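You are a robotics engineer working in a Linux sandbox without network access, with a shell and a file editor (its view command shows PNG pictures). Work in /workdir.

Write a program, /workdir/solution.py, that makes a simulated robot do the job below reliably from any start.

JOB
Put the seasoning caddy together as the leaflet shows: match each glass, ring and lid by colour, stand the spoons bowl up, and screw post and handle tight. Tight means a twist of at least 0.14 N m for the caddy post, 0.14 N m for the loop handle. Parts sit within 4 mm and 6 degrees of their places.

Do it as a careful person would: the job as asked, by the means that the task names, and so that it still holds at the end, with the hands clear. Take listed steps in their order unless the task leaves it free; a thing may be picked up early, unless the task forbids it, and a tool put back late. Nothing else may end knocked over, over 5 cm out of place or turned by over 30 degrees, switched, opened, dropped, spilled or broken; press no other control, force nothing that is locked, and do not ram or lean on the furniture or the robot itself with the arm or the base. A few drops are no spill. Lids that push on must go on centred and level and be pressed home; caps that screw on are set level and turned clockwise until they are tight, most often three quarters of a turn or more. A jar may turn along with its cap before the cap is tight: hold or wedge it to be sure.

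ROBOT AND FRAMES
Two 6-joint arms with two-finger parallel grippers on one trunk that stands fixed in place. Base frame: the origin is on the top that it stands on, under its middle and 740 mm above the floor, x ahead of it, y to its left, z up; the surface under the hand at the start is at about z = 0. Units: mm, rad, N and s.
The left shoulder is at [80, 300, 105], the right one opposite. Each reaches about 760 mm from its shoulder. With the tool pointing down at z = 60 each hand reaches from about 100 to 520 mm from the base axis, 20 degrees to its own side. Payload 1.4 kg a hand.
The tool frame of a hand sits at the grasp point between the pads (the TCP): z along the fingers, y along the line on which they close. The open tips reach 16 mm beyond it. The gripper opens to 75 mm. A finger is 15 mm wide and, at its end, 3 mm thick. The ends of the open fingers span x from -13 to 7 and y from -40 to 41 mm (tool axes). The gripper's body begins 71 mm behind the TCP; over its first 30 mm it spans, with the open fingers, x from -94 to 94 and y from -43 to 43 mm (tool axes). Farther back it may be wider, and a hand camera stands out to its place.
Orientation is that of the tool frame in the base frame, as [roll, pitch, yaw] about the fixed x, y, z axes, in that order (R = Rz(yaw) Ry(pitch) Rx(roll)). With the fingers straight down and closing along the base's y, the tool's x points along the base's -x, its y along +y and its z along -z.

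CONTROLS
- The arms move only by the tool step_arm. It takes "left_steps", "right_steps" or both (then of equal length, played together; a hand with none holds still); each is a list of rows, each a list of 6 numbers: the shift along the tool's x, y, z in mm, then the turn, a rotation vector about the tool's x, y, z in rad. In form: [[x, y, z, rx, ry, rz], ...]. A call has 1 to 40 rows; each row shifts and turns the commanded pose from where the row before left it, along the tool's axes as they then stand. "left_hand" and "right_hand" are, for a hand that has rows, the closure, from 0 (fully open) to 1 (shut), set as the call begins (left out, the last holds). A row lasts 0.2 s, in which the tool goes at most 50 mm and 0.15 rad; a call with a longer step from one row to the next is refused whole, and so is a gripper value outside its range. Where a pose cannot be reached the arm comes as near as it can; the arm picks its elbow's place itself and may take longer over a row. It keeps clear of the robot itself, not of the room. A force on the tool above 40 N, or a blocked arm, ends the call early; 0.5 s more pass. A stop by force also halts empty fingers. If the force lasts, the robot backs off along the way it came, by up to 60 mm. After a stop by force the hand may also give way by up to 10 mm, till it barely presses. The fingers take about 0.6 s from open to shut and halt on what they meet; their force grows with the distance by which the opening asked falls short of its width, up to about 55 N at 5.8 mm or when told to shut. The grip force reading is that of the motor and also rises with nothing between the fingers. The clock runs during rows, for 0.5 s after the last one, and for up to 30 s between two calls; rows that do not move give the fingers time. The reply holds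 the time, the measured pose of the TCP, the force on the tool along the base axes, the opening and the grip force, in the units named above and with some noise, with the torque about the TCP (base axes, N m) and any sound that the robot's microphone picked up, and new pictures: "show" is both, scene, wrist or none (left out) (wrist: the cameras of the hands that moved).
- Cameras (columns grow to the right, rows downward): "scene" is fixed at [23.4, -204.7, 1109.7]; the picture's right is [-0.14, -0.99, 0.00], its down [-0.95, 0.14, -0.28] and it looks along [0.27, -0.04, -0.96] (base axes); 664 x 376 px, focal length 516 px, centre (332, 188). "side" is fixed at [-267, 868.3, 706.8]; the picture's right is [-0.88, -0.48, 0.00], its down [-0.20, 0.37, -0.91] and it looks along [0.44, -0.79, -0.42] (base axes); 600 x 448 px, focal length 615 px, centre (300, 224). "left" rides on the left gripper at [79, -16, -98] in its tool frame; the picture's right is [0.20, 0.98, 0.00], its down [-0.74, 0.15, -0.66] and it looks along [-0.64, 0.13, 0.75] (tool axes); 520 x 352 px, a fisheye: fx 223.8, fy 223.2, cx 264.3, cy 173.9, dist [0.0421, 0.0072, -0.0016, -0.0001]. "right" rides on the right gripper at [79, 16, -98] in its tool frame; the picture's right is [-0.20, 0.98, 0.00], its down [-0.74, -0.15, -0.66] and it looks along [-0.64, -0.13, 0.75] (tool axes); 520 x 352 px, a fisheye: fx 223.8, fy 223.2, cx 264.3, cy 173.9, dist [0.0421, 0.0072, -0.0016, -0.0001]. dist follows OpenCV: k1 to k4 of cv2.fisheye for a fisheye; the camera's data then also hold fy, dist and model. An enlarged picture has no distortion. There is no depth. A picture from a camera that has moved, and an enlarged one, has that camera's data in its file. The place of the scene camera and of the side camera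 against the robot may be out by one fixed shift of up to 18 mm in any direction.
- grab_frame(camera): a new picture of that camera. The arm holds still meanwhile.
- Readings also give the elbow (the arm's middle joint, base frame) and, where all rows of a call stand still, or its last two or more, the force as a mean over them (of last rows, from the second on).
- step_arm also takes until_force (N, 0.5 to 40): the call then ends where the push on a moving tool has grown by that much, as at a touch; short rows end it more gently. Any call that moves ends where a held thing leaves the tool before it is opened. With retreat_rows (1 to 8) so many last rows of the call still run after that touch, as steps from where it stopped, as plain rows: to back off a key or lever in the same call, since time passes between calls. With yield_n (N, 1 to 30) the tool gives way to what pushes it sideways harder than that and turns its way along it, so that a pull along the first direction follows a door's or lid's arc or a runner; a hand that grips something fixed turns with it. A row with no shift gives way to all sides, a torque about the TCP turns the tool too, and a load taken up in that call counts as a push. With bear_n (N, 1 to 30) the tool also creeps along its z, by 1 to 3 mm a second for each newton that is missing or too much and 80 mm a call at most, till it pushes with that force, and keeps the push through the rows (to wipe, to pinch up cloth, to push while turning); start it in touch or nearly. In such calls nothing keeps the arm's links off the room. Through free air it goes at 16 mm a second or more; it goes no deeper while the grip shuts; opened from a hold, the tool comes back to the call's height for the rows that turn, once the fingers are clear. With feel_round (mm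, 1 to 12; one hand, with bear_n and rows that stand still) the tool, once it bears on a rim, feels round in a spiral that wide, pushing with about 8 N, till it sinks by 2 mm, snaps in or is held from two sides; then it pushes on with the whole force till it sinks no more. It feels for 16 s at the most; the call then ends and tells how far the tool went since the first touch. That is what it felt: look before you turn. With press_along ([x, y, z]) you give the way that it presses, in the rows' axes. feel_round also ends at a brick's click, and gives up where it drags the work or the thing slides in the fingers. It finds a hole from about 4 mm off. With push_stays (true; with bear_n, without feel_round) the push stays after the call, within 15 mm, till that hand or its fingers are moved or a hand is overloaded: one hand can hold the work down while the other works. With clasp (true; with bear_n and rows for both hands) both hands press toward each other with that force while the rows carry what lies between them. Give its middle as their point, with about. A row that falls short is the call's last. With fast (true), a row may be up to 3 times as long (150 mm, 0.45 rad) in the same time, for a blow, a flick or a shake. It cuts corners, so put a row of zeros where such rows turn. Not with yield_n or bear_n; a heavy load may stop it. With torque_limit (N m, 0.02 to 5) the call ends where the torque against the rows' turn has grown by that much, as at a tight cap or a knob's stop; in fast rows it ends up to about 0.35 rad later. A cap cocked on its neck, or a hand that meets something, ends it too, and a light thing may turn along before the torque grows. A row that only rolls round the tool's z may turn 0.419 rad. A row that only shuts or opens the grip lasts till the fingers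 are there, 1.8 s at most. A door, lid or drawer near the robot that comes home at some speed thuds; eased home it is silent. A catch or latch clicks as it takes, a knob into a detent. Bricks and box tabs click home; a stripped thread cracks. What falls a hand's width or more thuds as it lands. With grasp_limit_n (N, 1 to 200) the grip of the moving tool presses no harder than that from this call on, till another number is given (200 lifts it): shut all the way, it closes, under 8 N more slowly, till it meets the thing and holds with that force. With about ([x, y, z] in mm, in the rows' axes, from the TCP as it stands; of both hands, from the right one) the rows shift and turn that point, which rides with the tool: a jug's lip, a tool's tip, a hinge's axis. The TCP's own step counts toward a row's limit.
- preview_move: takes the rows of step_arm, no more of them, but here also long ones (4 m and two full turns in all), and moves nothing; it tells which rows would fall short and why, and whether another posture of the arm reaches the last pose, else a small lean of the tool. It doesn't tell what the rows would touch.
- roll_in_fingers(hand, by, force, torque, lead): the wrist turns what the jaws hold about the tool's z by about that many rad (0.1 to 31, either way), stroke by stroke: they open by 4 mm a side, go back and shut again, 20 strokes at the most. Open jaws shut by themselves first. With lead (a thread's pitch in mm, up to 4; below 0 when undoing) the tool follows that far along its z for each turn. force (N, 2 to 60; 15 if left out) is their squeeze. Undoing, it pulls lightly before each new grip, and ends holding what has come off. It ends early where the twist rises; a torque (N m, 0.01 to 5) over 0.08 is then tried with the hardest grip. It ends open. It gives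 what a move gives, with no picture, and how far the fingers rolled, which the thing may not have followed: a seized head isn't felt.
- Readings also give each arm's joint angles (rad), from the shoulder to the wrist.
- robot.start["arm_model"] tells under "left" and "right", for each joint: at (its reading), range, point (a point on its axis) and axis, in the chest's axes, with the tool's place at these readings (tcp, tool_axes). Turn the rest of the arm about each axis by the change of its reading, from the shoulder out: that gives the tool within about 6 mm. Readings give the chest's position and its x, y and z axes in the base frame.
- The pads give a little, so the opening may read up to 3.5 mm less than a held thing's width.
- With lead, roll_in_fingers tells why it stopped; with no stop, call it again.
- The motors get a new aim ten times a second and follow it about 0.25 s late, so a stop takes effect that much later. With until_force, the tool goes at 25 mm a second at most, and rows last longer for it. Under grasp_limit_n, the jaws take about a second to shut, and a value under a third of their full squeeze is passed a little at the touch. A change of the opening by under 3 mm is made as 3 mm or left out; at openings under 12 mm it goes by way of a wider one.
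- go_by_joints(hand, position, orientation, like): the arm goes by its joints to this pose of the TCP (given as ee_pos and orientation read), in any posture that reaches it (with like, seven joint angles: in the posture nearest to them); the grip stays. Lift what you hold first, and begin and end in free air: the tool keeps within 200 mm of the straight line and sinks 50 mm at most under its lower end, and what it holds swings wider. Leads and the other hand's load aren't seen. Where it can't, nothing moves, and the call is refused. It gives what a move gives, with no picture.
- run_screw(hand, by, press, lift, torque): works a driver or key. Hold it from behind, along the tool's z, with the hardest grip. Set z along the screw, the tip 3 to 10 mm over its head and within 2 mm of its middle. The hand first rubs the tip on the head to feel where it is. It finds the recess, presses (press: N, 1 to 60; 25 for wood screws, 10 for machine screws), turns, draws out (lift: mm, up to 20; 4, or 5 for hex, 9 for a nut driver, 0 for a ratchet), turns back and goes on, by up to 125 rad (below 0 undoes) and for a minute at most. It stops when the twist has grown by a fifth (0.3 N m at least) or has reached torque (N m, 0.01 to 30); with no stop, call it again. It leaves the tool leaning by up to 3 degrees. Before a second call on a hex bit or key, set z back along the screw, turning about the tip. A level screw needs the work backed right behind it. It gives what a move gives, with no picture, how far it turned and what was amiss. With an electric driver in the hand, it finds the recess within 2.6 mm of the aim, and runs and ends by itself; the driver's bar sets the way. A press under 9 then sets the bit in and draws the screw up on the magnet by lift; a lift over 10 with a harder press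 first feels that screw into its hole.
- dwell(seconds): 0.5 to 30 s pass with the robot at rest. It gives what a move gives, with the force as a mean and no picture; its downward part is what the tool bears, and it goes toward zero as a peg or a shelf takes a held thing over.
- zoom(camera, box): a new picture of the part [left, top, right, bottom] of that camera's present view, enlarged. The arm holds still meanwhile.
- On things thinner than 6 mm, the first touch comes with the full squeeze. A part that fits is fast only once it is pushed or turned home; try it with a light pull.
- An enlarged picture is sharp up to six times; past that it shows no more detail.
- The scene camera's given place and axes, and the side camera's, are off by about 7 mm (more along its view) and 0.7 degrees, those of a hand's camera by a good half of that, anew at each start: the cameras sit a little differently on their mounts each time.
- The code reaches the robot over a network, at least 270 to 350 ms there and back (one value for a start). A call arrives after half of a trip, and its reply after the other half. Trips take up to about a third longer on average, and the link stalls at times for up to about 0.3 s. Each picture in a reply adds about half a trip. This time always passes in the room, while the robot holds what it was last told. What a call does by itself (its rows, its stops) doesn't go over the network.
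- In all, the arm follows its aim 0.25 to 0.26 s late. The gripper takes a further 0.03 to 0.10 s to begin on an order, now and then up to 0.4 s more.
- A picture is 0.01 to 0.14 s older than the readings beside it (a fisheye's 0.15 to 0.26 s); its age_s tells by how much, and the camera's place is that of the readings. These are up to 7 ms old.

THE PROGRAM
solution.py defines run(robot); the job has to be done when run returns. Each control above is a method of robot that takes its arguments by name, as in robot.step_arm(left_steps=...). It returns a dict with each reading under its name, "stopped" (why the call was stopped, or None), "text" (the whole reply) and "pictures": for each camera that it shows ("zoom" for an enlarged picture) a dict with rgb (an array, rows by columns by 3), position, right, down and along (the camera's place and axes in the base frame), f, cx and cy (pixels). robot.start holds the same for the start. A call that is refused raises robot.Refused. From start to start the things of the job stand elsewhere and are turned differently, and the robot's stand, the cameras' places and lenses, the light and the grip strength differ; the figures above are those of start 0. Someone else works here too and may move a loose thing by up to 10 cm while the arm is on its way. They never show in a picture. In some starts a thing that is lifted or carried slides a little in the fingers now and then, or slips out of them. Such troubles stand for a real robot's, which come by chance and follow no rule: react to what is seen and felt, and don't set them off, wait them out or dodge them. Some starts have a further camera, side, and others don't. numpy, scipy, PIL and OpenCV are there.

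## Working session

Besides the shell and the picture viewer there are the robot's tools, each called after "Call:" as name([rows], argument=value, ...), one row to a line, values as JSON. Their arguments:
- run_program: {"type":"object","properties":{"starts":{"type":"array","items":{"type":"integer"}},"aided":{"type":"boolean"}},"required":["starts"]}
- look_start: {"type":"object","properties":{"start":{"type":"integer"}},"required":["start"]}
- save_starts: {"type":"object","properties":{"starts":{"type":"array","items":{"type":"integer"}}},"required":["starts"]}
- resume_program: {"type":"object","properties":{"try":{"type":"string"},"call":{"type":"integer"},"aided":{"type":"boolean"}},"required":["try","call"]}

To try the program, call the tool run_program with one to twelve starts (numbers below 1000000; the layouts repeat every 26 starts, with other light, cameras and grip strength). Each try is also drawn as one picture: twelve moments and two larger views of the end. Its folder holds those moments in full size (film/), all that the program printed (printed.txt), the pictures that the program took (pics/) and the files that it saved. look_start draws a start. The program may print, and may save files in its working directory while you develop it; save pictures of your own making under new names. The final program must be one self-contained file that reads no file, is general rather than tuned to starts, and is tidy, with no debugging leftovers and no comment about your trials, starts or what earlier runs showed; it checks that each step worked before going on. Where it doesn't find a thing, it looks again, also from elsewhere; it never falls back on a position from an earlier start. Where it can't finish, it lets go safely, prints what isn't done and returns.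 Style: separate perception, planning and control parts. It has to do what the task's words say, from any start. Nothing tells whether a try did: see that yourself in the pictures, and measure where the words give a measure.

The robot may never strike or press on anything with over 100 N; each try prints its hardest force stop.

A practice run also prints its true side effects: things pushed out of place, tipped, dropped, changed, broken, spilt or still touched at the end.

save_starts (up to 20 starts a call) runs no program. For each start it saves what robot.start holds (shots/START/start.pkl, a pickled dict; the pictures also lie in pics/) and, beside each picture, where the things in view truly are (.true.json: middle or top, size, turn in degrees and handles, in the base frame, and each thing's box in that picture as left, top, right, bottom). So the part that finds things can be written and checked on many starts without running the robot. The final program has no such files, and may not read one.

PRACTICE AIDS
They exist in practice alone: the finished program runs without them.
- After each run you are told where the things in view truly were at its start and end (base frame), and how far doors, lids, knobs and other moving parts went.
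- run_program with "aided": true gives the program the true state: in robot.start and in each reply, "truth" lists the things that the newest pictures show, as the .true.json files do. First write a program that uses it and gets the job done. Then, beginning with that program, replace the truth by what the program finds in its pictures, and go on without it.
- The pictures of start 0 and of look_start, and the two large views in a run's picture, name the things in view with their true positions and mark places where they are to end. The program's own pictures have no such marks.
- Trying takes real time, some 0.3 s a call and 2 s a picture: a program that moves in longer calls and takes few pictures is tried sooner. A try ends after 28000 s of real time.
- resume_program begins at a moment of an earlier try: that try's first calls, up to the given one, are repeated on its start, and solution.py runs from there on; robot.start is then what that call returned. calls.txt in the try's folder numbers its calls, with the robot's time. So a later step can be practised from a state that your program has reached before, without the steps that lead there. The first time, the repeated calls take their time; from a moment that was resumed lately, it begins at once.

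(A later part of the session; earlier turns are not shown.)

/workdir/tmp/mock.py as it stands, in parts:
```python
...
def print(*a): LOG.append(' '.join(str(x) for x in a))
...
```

```bash
cd /workdir; grep "green glass" runs/021_start12/log.txt | sed -E 's/ +/ /g; s/\[ /[/g; s/ \]/]/g' | cut -c1-170 | head -24; ls runs/021_start12/v00[012]*.jpg | tr '\n' ' '
```

```text
 [9] search scene green glass: NO q 0.11 0.15 0.13 0.11 c [0.11 0.08 0.07 0.09] d [-1.4 2.6 1.1] [-0. 0.1 -0.] m0 slant 0.0 T[161 -328 38] y-119 t0 err[-161. 328. 0.]
 [11] search left green glass: no candidates
 [16] search scene green glass: NO q 0.15 0.10 0.11 0.12 c [0.08 0.11 0.08 0.09] d [-0.4 2.4 0.6] [-0.1 0.1 0.] m0 slant 0.0 T[161 -328 38] y-119 t0 err[-161. 328. 0.]
 [18] search left green glass: ok q 0.61 c [0.15] d [-12.6 -18.8 -3.5] [0.5 0.1 0.] m23 slant 0.0 T[161 -328 38] y-119 t0 err[129.5 453.7 -0.]
== checkpoint 3 green glass at call 185, clock 407.9, real 629
pick green glass left Grip(height=58, width=54, direction=None, penalty=0.0) -34 20 3.6
 [188] measure left green glass: NO q 0.00 0.00 d [-0.2 -1.1 0.] [0. -0. -0.] m0 slant 0.1 T[161 -328 38] y-119 t0 err[138.8 465. -0.]
Trouble: the green glass is not seen where it should be.
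 [196] search scene green glass: no candidates
 [198] measure left green glass: NO q 0.00 0.00 d [3.9 0.8 1.2] [-0.1 -0.2 0.] m3 slant 0.1 T[161 -328 38] y-119 t0 err[139. 465. -0.]
Trouble: the green glass is not seen where it should be.
 [207] search scene green glass: no candidates
 [209] measure left green glass: NO q 0.00 0.00 d [-2.6 -0.7 -0.6] [-0. 0.2 0.] m1 slant 0.1 T[161 -328 38] y-119 t0 err[139.2 465. -0.]
Trouble: the green glass is not seen where it should be.
 [217] search scene green glass: no candidates
 [219] search left green glass: no candidates
 [224] search scene green glass: no candidates
 [226] search left green glass: no candidates
 [231] search scene green glass: no candidates
 [233] search left green glass: no candidates
 [238] search scene green glass: no candidates
 [241] search right green glass: no candidates
 [246] search scene green glass: no candidates
 [248] search right green glass: no candidates
runs/021_start12/v0009.jpg runs/021_start12/v0016.jpg runs/021_start12/v0018.jpg runs/021_start12/v0023.jpg runs/021_start12/v0025.jpg 
```

View /workdir/runs/021_start12/v0011.jpg

```text
The path /workdir/runs/021_start12/v0011.jpg does not exist. Please provide a valid path.
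```

```bash
cd /workdir; python3 - <<'E'
import cv2,numpy as np
a=cv2.imread('runs/021_start12/v0009.jpg');b=cv2.imread('runs/021_start12/v0018.jpg');print(a.shape,b.shape)
a=cv2.resize(a,None,fx=1000/a.shape[1],fy=1000/a.shape[1],interpolation=cv2.INTER_AREA);b=cv2.resize(b,None,fx=a.shape[0]/b.shape[0],fy=a.shape[0]/b.shape[0])
cv2.imwrite('tmp/m.png',np.hstack([a,b]))
E
```

```text
(752, 1328, 3) (352, 520, 3)
```

View /workdir/tmp/m.png

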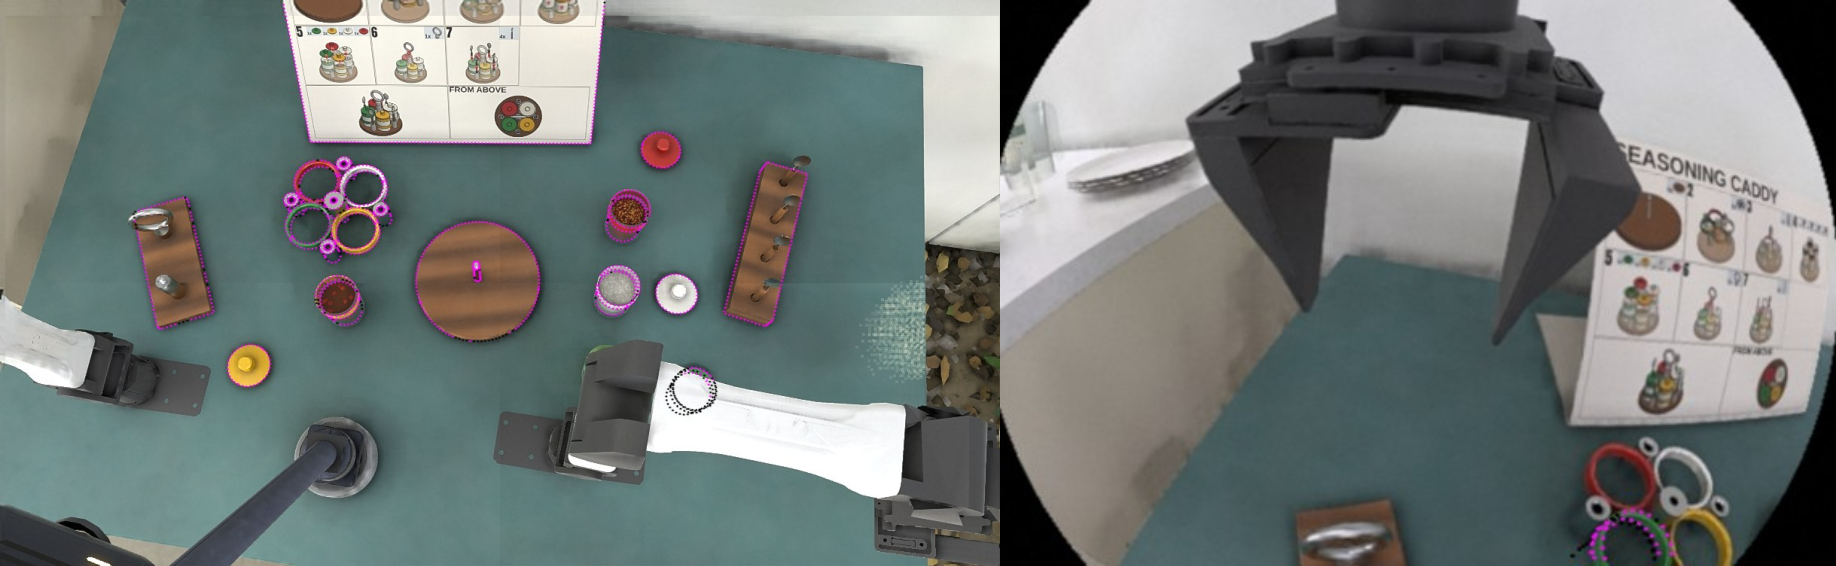

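```bash
cd /workdir; grep -h "search .*: ok" runs/021_start*/log.txt | sed -E 's/ +/ /g; s/\[ /[/g; s/ \]/]/g' | awk '{n=$3" "$4" "$5; gsub(/ok/,"",n); match($0,/q [0-9. ]+ c \[[0-9. ]+\]/); print n, substr($0,RSTART,RLENGTH)}' | sort | awk '{k=$1" "$2" "$3; $1=$2=$3=""; a[k]=a[k] " |" $0} END {for (k in a) print k, a[k]}' | sort | cut -c1-260; sed -n '/\[348\] TEXT heard/,$p' runs/021_start2/log.txt | grep "handle" | sed -E 's/ +/ /g; s/\[ /[/g; s/ \]/]/g' | cut -c1-175 | head -24
```

```text
left green glass:  |   q 0.61 c [0.15]
left green lid:  |   q 0.46 0.22 0.52 0.30 c [0.68 0.59 0.6 0.4] |   q 0.48 0.27 0.52 0.36 c [0.68 0.53 0.62 0.41] |   q 0.48 0.29 0.52 0.32 c [0.66 0.55 0.59 0.42]
scene foot: q  |   0.78 0.23 0.78 0.78 c [0.35 0.22 0.35 0.35] |   0.82 0.24 0.20 0.18 c [0.35 0.27 0.22 0.22] |   0.83 c [0.97] |   0.85 c [0.94] |   0.87 c [0.94] |   0.87 c [0.98]
scene green glass:  |   q 0.58 0.49 0.19 0.21 c [0.5 0.43 0.3 0.13] |   q 0.74 c [0.68] |   q 0.77 c [0.52]
scene green lid:  |   q 0.89 c [0.03] |   q 0.91 c [0.03] |   q 1.00 c [0.94] |   q 1.00 c [0.95] |   q 1.00 c [0.96] |   q 1.00 c [0.98]
scene leaflet: q  |   0.79 c [0.89] |   0.86 c [0.88] |   0.96 c [0.86] |   0.99 c [0.89]
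scene loop handle:  |   q 0.45 0.30 0.33 0.09 c [0.34 0.03 0.09 0.1] |   q 0.46 0.25 0.40 0.38 c [0.89 0.84 0.91 0.92]
scene red glass:  |   q 0.52 0.50 0.27 0.67 c [0.25 0.28 0.08 0.28] |   q 0.69 0.69 0.27 0.67 c [0.34 0.34 0.05 0.34] |   q 0.81 c [0.49] |   q 0.85 c [0.46]
scene red lid:  |   q 1.00 c [0.91] |   q 1.00 c [0.92] |   q 1.00 c [0.92] |   q 1.00 c [0.94]
scene ring frame:  |   q 0.85 c [0.81] |   q 0.87 c [0.79] |   q 0.87 c [0.82] |   q 0.90 c [0.81]
scene spoon rack:  |   q 0.85 c [0.84] |   q 0.91 c [0.83] |   q 0.96 c [0.94] |   q 0.97 c [0.91]
scene stand: q  |   0.88 c [0.75] |   0.88 c [0.8] |   0.96 c [0.76] |   0.97 c [0.74]
scene white glass:  |   q 0.13 0.18 0.74 c [0.84 0.74 0.62] |   q 0.15 0.18 0.66 0.15 c [0.87 0.62 0.7 0.64] |   q 0.69 0.75 c [0.61 0.61] |   q 0.80 c [0.82] |   q 0.85 c [0.78]
scene white lid:  |   q 1.00 c [0.91] |   q 1.00 c [0.93] |   q 1.00 c [0.93] |   q 1.00 c [0.93]
scene yellow glass:  |   q 0.46 0.40 0.45 0.40 c [0.33 0.32 0.32 0.34] |   q 0.46 0.50 0.22 0.28 c [0.34 0.34 0.15 0.35] |   q 0.60 0.58 0.57 0.62 c [0.37 0.37 0.36 0.38] |   q 0.74 0.76 0.14 0.06 c [0.42 0.42 0.07 0.05]
scene yellow lid:  |   q 0.60 0.62 0.11 0.60 c [0.56 0.56 0.41 0.56] |   q 1.00 c [0.89] |   q 1.00 c [0.91] |   q 1.00 c [0.92]
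 [351] measure left loop handle: NO q 0.05 0.21 d [-9.8 5.9 -23.4] [8.8 1.9 -2.9] m29 slant 0.3 T[341 293 8] y-42 t96 err[11.9 -283.3 188.3]
 [353] measure left loop handle: NO q 0.11 0.23 d [-8.1 6.7 -6.9] [3.7 1. -0.6] m9 slant 0.3 T[341 293 8] y-42 t96 err[8.7 -284.7 166.4]
 [356] measure left loop handle: NO q 0.13 0.23 d [-6.7 5.4 -6.1] [2.6 1. -0.6] m7 slant 0.3 T[341 293 8] y-42 t96 err[10.2 -284.1 162.6]
 [358] measure left loop handle: NO q 0.32 0.34 d [20.6 -18.7 -16.6] [-33.6 0.5 -4.5] m34 slant 0.6 T[341 293 8] y-42 t96 err[8.4 -282.4 130.6]
 [362] measure left loop handle: NO q 0.23 0.20 d [0.6 1. 0.1] [-1. 0.7 -8.2] m13 slant 0.1 T[341 293 8] y-42 t96 err[10. -283.4 150.5]
Trouble: the loop handle is not seen where it should be.
 [370] search scene loop handle: NO q 0.21 0.15 0.45 0.04 c [0.04 0.07 0.03 0.07] d [13.3 -10.4 -7.5] [-0.2 0. 16.2] m17 slant 0.1 T[341 293 8] y-42 t96 err[10.2 -283.1 150.5]
 [372] measure left loop handle: NO q 0.31 0.27 d [-2.9 1.6 -4.3] [0.1 -0.7 -5.] m13 slant 0.1 T[341 293 8] y-42 t96 err[10.2 -283.1 150.5]
Trouble: the loop handle is not seen where it should be.
 [380] search scene loop handle: NO q 0.29 0.17 0.47 0.41 c [0.06 0.06 0.02 0.05] d [14.1 -9.9 -8.8] [-0.2 0. 16.4] m18 slant 0.1 T[341 293 8] y-42 t96 err[10.3 -282.8 150.5]
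 [382] measure right loop handle: ok q 0.27 0.44 d [-1. -1.4 -11.9] [-0.3 -3.9 2.8] m21 slant 3.9 T[341 293 8] y-42 t96 err[7.4 -286.6 138.5]
pick loop handle left Grip(height=43, width=58, direction=1.5707963267948966, penalty=0.0) 323 50 7.8
 [385] measure left loop handle: NO q 0.17 0.31 d [-2.9 5.3 -0.3] [3.1 2.4 -74.9] m49 slant 3.9 T[341 293 8] y-42 t96 err[7.4 -286.5 138.5]
Trouble: the loop handle is not seen where it should be.
 [394] search scene loop handle: NO q 0.31 0.44 0.29 0.03 c [0.05 0.01 0.04 0.07] d [18.2 -7.5 -8.] [-0.2 0.1 15.7] m21 slant 3.9 T[341 293 8] y-42 t96 err[7.4 -286.3 138.6]
 [396] search left loop handle: NO q 0.05 0.04 0.15 0.17 c [0.88 0.81 0.93 0.86] d [-2.1 -3.9 -6.8] [0. -1.9 0.2] m3 slant 3.9 T[341 293 8] y-42 t96 err[7.4 -286.3 138.6]
 [401] search scene loop handle: NO q 0.29 0.37 0.27 0.03 c [0.06 0.01 0.04 0.07] d [18.4 -7.1 -7.1] [-0.2 0.2 15.5] m21 slant 3.9 T[341 293 8] y-42 t96 err[7.4 -286.3 138.6]
 [403] search left loop handle: NO q 0.00 0.00 0.00 0.00 c [0.9 0.92 0.06 0.9] d [-0.5 -0.6 -0.2] [-0. -0.3 0.] m0 slant 3.9 T[341 293 8] y-42 t96 err[7.4 -286.3 138.6]
 [408] search scene loop handle: NO q 0.27 0.33 0.28 0.06 c [0.05 0.01 0.04 0.07] d [18.4 -7. -7.] [-0.1 0.1 15.7] m21 slant 3.9 T[341 293 8] y-42 t96 err[7.4 -286.3 138.6]
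 [410] search left loop handle: NO q 0.00 0.00 0.00 0.00 c [0. 0.22 0.28 0.] d [-0. 0. -0.] [0. -0. -0.] m0 slant 3.9 T[341 293 8] y-42 t96 err[7.4 -286.3 138.6]
 [415] search scene loop handle: NO q 0.21 0.15 0.30 0.35 c [0.86 0.9 0.85 0.88] d [-0. 0.8 0.3] [0. -0. -9.8] m2 slant 3.9 T[341 293 8] y-42 t96 err[7.4 -286.3 138.6]
 [418] search right loop handle: NO q 0.15 0.15 0.08 0.06 c [0.81 0.77 0.73 0.89] d [-6.7 -1.8 -0.3] [-0. -0. 2.7] m2 slant 3.9 T[341 293 8] y-42 t96 err[7.4 -286.3 138.6]
 [423] search scene loop handle: NO q 0.17 0.48 0.29 0.03 c [0.04 0.01 0.04 0.06] d [18.4 -6.6 -6.6] [-0.1 0.1 14.4] m20 slant 3.9 T[341 293 8] y-42 t96 err[7.4 -286.3 138.6]
 [425] search right loop handle: NO q 0.00 0.00 0.26 0.00 c [0.22 0.11 0.28 0.06] d [-5.1 10.1 0.9] [-0. 0. -5.3] m6 slant 3.9 T[341 293 8] y-42 t96 err[7.4 -286.3 138.6]
```

```bash
cd /workdir; sed -n 344,364p runs/021_start2/trace.txt | sed -E 's/ +/ /g; s/ dt .* cpu [0-9.]+//; s/lag.*F/F/' | cut -c1-200; sed -n '/^pick loop handle/,/\[364\]/p' runs/021_start2/log.txt | grep -v "measure left \(foot\|ring\|post\)" | head -24 | sed -E 's/ +/ /g' | cut -c1-190
```

```text
344 step_arm clock 795.7 left rows 1 {} pos [341.3 512.5 62.1] F [-0.1, 1.1, 0.6] M [0.01, 0.01, -0.02] open 74.9
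345 step_arm clock 797.2 left rows 1 {'grasp_limit_n': 45, 'left_hand': 1.0} pos [342.4 513.1 62.1] F [-0.5, -0.2, 0.8] M [0.01, -0.03, -0.02] open 58.3
346 step_arm clock 799.2 left rows 6 {} pos [341.6 512.4 99.9] F [0.1, -0.4, -2.4] M [-0.03, 0.01, -0.03] open 58.3
347 zoom clock 799.2 left
348 step_arm clock 806.4 left rows 40 {} pos [286. 235.5 168.3] F [0.8, -0.2, -0.2] M [0.0, -0.02, -0.03] open 32.8
349 step_arm clock 808.1 left rows 4 {} pos [287.3 234.3 197.4] F [-0.9, 1.2, -1.0] M [-0.01, 0.01, 0.01] open 0.0
350 step_arm clock 812.2 left rows 16 {} pos [350.1 23.1 207. ] F [0.7, -1.0, -0.1] M [0.01, -0.01, 0.02] open 0.0
351 zoom clock 812.2 left
352 step_arm clock 816.8 left rows 12 {} pos [347.4 22.8 185.9] F [1.1, -1.7, 0.8] M [0.03, 0.01, 0.02] open 0.0
353 zoom clock 816.8 left
354 step_arm clock 820.9 left rows 10 {} pos [348.4 23.3 189.2] F [0.6, -0.5, 0.9] M [-0.03, -0.03, -0.01] open 0.0
355 step_arm clock 823.5 left rows 9 {} pos [349.3 23.5 181.8] F [0.7, -0.3, 0.4] M [-0.02, 0.01, -0.02] open 0.0
356 zoom clock 823.5 left
357 step_arm clock 827.2 left rows 8 {'until_force': 5.0} pos [347.5 25.5 150.1] F [1.8, -1.1, 0.3] M [0.03, 0.04, 0.02] open 0.0
358 zoom clock 827.2 left
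359 step_arm clock 829.8 left rows 2 {} pos [346.2 27.1 149.4] F [-0.1, 0.5, -1.2] M [0.0, 0.03, -0.03] open 0.0
360 step_arm clock 831.3 left rows 1 {'left_hand': 0.10666666666666669} pos [346. 26.9 149.6] F [0.4, -0.3, -0.4] M [0.01, 0.0, -0.01] open 67.0
361 step_arm clock 833.4 left rows 6 {} pos [345.1 27.1 209.7] F [-1.1, 0.8, -0.6] M [0.0, 0.02, -0.02] open 67.0
362 zoom clock 833.4 left
363 step_arm clock 836.0 left rows 1 {'left_hand': 0.0} pos [345.1 27.4 209.8] F [-0.8, 1.2, 0.4] M [-0.02, 0.0, 0.0] open 74.9
364 step_arm clock 837.7 left rows 4 {} pos [344.1 29.4 241.3] F [-1.7, 2.3, -2.6] M [0.02, -0.02, 0.02] open 74.9
pick loop handle left Grip(height=43, width=58, direction=1.5707963267948966, penalty=0.0) 399 30 2.9
 [339] measure left stand: ok q 0.96 d [ 1. -2.6 -1.6] [-0. 0.2 0. ] m4 slant 0.0 
 [339] measure left loop handle: ok q 0.81 d [-2.3 -1.9 0.2] [-0.1 -0.4 0.2] m2 slant 0.2 T[344 522 51] y-50 t0 err[11.1 -7.3 -0. ]
 [342] measure left stand: ok q 0.97 d [ 1.5 -0.3 -0.4] [ 0.1 -0. -0.2] m3 slant 0.1 
 [342] measure left loop handle: ok q 0.83 d [ 0.4 -0.4 0.4] [-0.1 -0.1 -0.1] m1 slant 0.2 T[344 522 51] y-50 t0 err[11.7 -7.5 0.1]
grip error [-0.54 0.09 -0.04 0.01 -0.01 -0. ]
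width 58.3 40.4
 [347] measure left loop handle: ok q 0.74 d [0.2 0.8 0.1] [-0.3 -0.7 -0.2] m2 slant 0.5 T[343 521 88] y-50 t1 err[11.6 -6.8 0.3]
 [348] TEXT heard: thud
 [348] TEXT stopped in row 25 (left hand): the held thing left the tool; the commanded pose is now the measured one
 [348] SOUND heard thud
Trouble: the left arm was stopped: stopped in row 25 (left hand): the held thing left the tool; the commanded pose is now the measured one.
 [351] measure left loop handle: NO q 0.05 0.21 d [ -9.8 5.9 -23.4] [ 8.8 1.9 -2.9] m29 slant 0.3 T[341 293 8] y-42 t96 err[ 11.9 -283.3 188.3]
offset [ 1.98 0.11 37.9 ] slant 0.3 force [0.7, -1.0, -0.1]
 [353] measure left loop handle: NO q 0.11 0.23 d [-8.1 6.7 -6.9] [ 3.7 1. -0.6] m9 slant 0.3 T[341 293 8] y-42 t96 err[ 8.7 -284.7 166.4]
offset [-1.2 -1.09 15.99] slant 0.3 force [1.1, -1.7, 0.8]
 [356] measure left loop handle: NO q 0.13 0.23 d [-6.7 5.4 -6.1] [ 2.6 1. -0.6] m7 slant 0.3 T[341 293 8] y-42 t96 err[ 10.2 -284.1 162.6]
offset [ 0.07 -0.53 12.13] slant 0.3 force [0.7, -0.3, 0.4]
 [358] measure left loop handle: NO q 0.32 0.34 d [ 20.6 -18.7 -16.6] [-33.6 0.5 -4.5] m34 slant 0.6 T[341 293 8] y-42 t96 err[ 8.4 -282.4 130.6]
offset [ -1.9 1.35 -19.8 ] slant 0.6 force [1.8, -1.1, 0.3]
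pressed to -19.8
 [362] measure left loop handle: NO q 0.23 0.20 d [0.6 1. 0.1] [-1. 0.7 -8.2] m13 slant 0.1 T[341 293 8] y-42 t96 err[ 10. -283.4 150.5]
Trouble: the loop handle is not seen where it should be.
 [370] measure scene foot: ok q 0.96 d [ 0.7 -0. 1.7] [1.4 2.3 0. ] m7 slant 0.3 T[346 16 40] y-104 t0 err[ 5. -6.3 -0.2]
```

```bash
cd /workdir && wc src/* && cat build.py sub.py devhooks.py exp/full.py
```

```text
   195    973   7731 src/10_geometry.py
   243   1526  12705 src/20_shapes.py
   322   1916  16278 src/30_vision.py
   470   2631  24384 src/40_world.py
   428   2824  22773 src/50_plan.py
   149    876   7801 src/60_control.py
   409   1935  19830 src/70_job.py
  2216  12681 111502 total
"""python3 build.py final | dev [exp file] [checkpoint file]"""
import sys,glob,base64,zlib
s=''.join(open(f).read() for f in sorted(glob.glob('/workdir/src/*.py')))
if sys.argv[1]=='dev':
    s+=open('/workdir/devhooks.py').read()
    ck=[a for a in sys.argv[2:] if a.endswith('.pkl')]
    s+='RESUME=%r\n'%(base64.b64encode(zlib.compress(open(ck[0],'rb').read())).decode() if ck else None)
    s+=open(([a for a in sys.argv[2:] if a.endswith('.py')]+['/workdir/exp/full.py'])[0]).read()
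open('/workdir/solution.py','w').write(s);compile(s,'solution.py','exec');print(len(s.splitlines()),'lines')
def sub(f,a,b):
    s=open(f).read();assert s.count(a)==1,(f,a,s.count(a));open(f,'w').write(s.replace(a,b))


# ---------------- dev hooks (not part of the final program) ----------------
import pickle, time, os, sys, traceback
np.set_printoptions(precision=2, suppress=True, linewidth=200)
class DevRobot:
    def __init__(s, robot): s.r=robot; s.start=robot.start; s.Refused=robot.Refused; s.n=0; s.truth={}; s.last=robot.start; s.clock=0
    def __getattr__(s, name):
        f=getattr(s.r,name)
        def call(**kw):
            t0=time.time();cpu=t0-DEV.get('t1',t0);s.n+=1; r=f(**kw); s.last=r; c0=s.clock; s.clock=r.get('clock',s.clock);DEV['t1']=time.time()
            for h in HANDS:
                if h+'_steps' in kw or kw.get('hand')==h:
                    a=DEV['job'].arms[h];rd=read_pose(r,h)
                    info=f"{h} rows {len(kw.get(h+'_steps',[]))} { {k:v for k,v in kw.items() if 'steps' not in k} } pos {rd[:3,3]} lag {rd[:3,3]-a.command[:3,3]} F {r[h+'_contact_force']} M {r[h+'_wrist_torque']} open {r[h+'_opening']}";break
            else: info=kw.get('camera','')
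            if name=='step_arm':
                with open('steps.pkl','ab') as g: pickle.dump(dict(n=s.n,hand=h,kw=kw,before=a.command,payload=a.tool.payload,bearing=a.bearing,reply={k:v for k,v in r.items() if k not in('pictures','truth')}),g)
            with open('trace.txt','a') as g: g.write(f"{s.n} {name} clock {s.clock} dt {s.clock-c0:.1f} real {DEV['t1']-t0:.1f} cpu {cpu:.1f} {info}\n")
            for line in r.get('text','').split('\n'):
                if not line.startswith(('left_','right_','clock','chest','truth')) and 'joints allow' not in line and name not in ('zoom','grab_frame'): print(f'   [{s.n}] TEXT',line[:300])
            for k in r:
                if 'sound' in k or 'heard' in k or 'micro' in k: print(f'   [{s.n}] SOUND',k,r[k])
            s.note(r)
            return r
        return call
    def note(s,r):
        if 'truth' in r and r.get('pictures'): s.truth=r['truth']
DEV={}
def dev_overlay(view,items,others):
    im=view.rgb.copy()
    for shape,pose in items:
        e=visible_edges(view.lens,shape,pose,[o for o in others if o[0] is not shape],5)
        if not len(e.points): continue
        o,w=match_edges(view,e,1.3)
        for p,ww,oo in zip(e.pixels,w,o): cv2.circle(im,tuple(int(v) for v in p*16-8),11,(255,0,255) if ww>.06 and abs(oo)<1.3 else (0,0,0),-1,cv2.LINE_AA,4)
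    return im
def dev_truth(thing):
    alias={'red glass':'chilli','white glass':'sugar','yellow glass':'fish','green glass':'vinegar'}
    n=alias.get(thing.name,thing.name.split()[0] if 'spoon ' in thing.name and 'rack' not in thing.name else thing.name)
    ts=[t for t in DEV['robot'].truth if n in t['name']]
    if not ts: return ''
    half={'foot':40,'ring frame':26,'post':32,'loop handle':39}.get(thing.name,38 if 'glass' in thing.name else 14.5 if 'lid' in thing.name else 57.5)
    c=apply(thing.pose,[0,0,half]);t=min(ts,key=lambda t:norm(c-t['centre']))
    return f"T{np.array(t['centre']).astype(int)} y{t['yaw']:.0f} t{t['tilt']:.0f} err{(c-t['centre']).round(1)}"
_fit_shape=fit_shape
def fit_shape(view,shape,expected,cov,scene):
    f=_fit_shape(view,shape,expected,cov,scene);DEV.setdefault('fits',[]).append((f,expected,cov,scene,shape));return f
_ca=colour_agreement
def colour_agreement(*a):
    v=_ca(*a);DEV.setdefault('cas',[]).append(v);return v
_print=print
def print(*a):
    with open('log.txt','a') as f: _print(*a,file=f)
def dev_wrap(name):
    orig=getattr(World,name)
    def wrapped(self,cam,view,thing,*a):
        DEV['fits']=[];DEV['cas']=[];before=thing.pose;t0=time.time();ok=orig(self,cam,view,thing,*a);n=DEV['robot'].n
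        if DEV['fits']:
            f,exp,cov,scene,shape=max(DEV['fits'],key=lambda x:x[0].quality);d=step_between(exp,f.pose)
            print(f"   [{n}] {name} {cam} {thing.name}: {'ok' if ok else 'NO'} q",' '.join('%.2f'%x[0].quality for x in DEV['fits']),*(['c',np.array(DEV['cas'])] if DEV['cas'] else []),'d',(thing.pose[:3,:3]@d[:3]).round(1),(d[3:]/DEG).round(1),'m%.0f'%(d@np.linalg.solve(cov,d)),'slant %.1f'%(slant_of(thing.pose)/DEG),dev_truth(thing))
            if DEV.get('view') is not view: DEV['view']=view;DEV['im']=view.rgb.copy()
            v=View.__new__(View);v.__dict__=dict(view.__dict__,rgb=DEV['im']);DEV['im']=dev_overlay(v,[(shape,f.pose)],scene)
            cv2.imwrite(f'v{n:04d}.jpg',DEV['im'][::-1,::-1,::-1] if cam in HANDS else DEV['im'][...,::-1],[1,88])
            DEV.setdefault('cases',[]).append(dict(n=n,name=thing.name,cam=cam,ok=ok,lens=vars(view.lens),table=view.table,exp=exp,cov=cov,pose=f.pose,q=f.quality,opening=self.openings.get(cam),mount=self.cameras[cam].local,
                camera=self.cameras[cam].pose,reading=self.tools[cam].reading if cam in HANDS else None,poses={t.name:t.pose for t in self.things if t.found},truth=DEV['robot'].truth))
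        else: print(f"   [{n}] {name} {cam} {thing.name}: no candidates")
        return ok
    setattr(World,name,wrapped)
dev_wrap('measure');dev_wrap('search')
class DevPickler(pickle.Pickler):
    def persistent_id(s,o):
        if isinstance(o,DevRobot): return ('robot',)
        if isinstance(o,type) and o.__name__ in globals() and globals()[o.__name__] is o: return ('class',o.__name__)
        if isinstance(o,Shape): return ('shape',[t.name for t in DEV['job'].world.things if t.shape is o][0])
        if isinstance(o,dict) and 'pictures' in o: return ('reply',{k:v for k,v in o.items() if k!='pictures'})
class DevUnpickler(pickle.Unpickler):
    def persistent_load(s,p):
        if p[0]=='robot': return DEV['robot']
        if p[0]=='class': return globals()[p[1]]
        if p[0]=='reply': return p[1]
        if 'fresh' not in DEV: DEV['fresh']=World(type('R',(),{'start':DEV['start0']})())
        return [t.shape for t in DEV['fresh'].things if t.name==p[1]][0]
def checkpoint(label):
    r=DEV['robot'];print(f'== checkpoint {label} at call {r.n}, clock {r.clock}, real {time.time()-DEV["t0"]:.0f}')
    with open(f'ck_{r.n:04d}.pkl','wb') as f:
        pickle.dump((r.n,DEV['start0']),f);DevPickler(f).dump(DEV['job'])
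def dev_begin(robot):
    DEV.clear();DEV['robot']=r=DevRobot(robot);DEV['t0']=time.time();DEV['start0']=robot.start
    if RESUME:
        import io,base64,zlib
        f=io.BytesIO(zlib.decompress(base64.b64decode(RESUME)));r.n,DEV['start0']=pickle.load(f);DEV['job']=DevUnpickler(f).load()
    else: DEV['job']=Job(r)
    return DEV['job']
def dev_end():
    pickle.dump(DEV.get('cases',[]),open('cases.pkl','wb'));print('real time %.0f'%(time.time()-DEV['t0']))
FIRST,LAST=0,99
def run(robot):
    job=dev_begin(robot)
    try:
        try:
            if not RESUME: job.begin()
            for k,step in enumerate(job.steps):
                if FIRST<=k<=LAST and not step.done:
                    checkpoint(f'{k} {step.part.name}');job.perform(step)
            if LAST>=15:
                checkpoint('review');job.review()
                for step in job.steps:
                    if not step.done: print('REVIEW FAILED',step.part.name);job.perform(step)
        except Trouble: print(traceback.format_exc())
        for arm in job.arms.values(): job.stand_down(arm)
        checkpoint('end')
    except Exception: print(traceback.format_exc())
    finally: dev_end()
```

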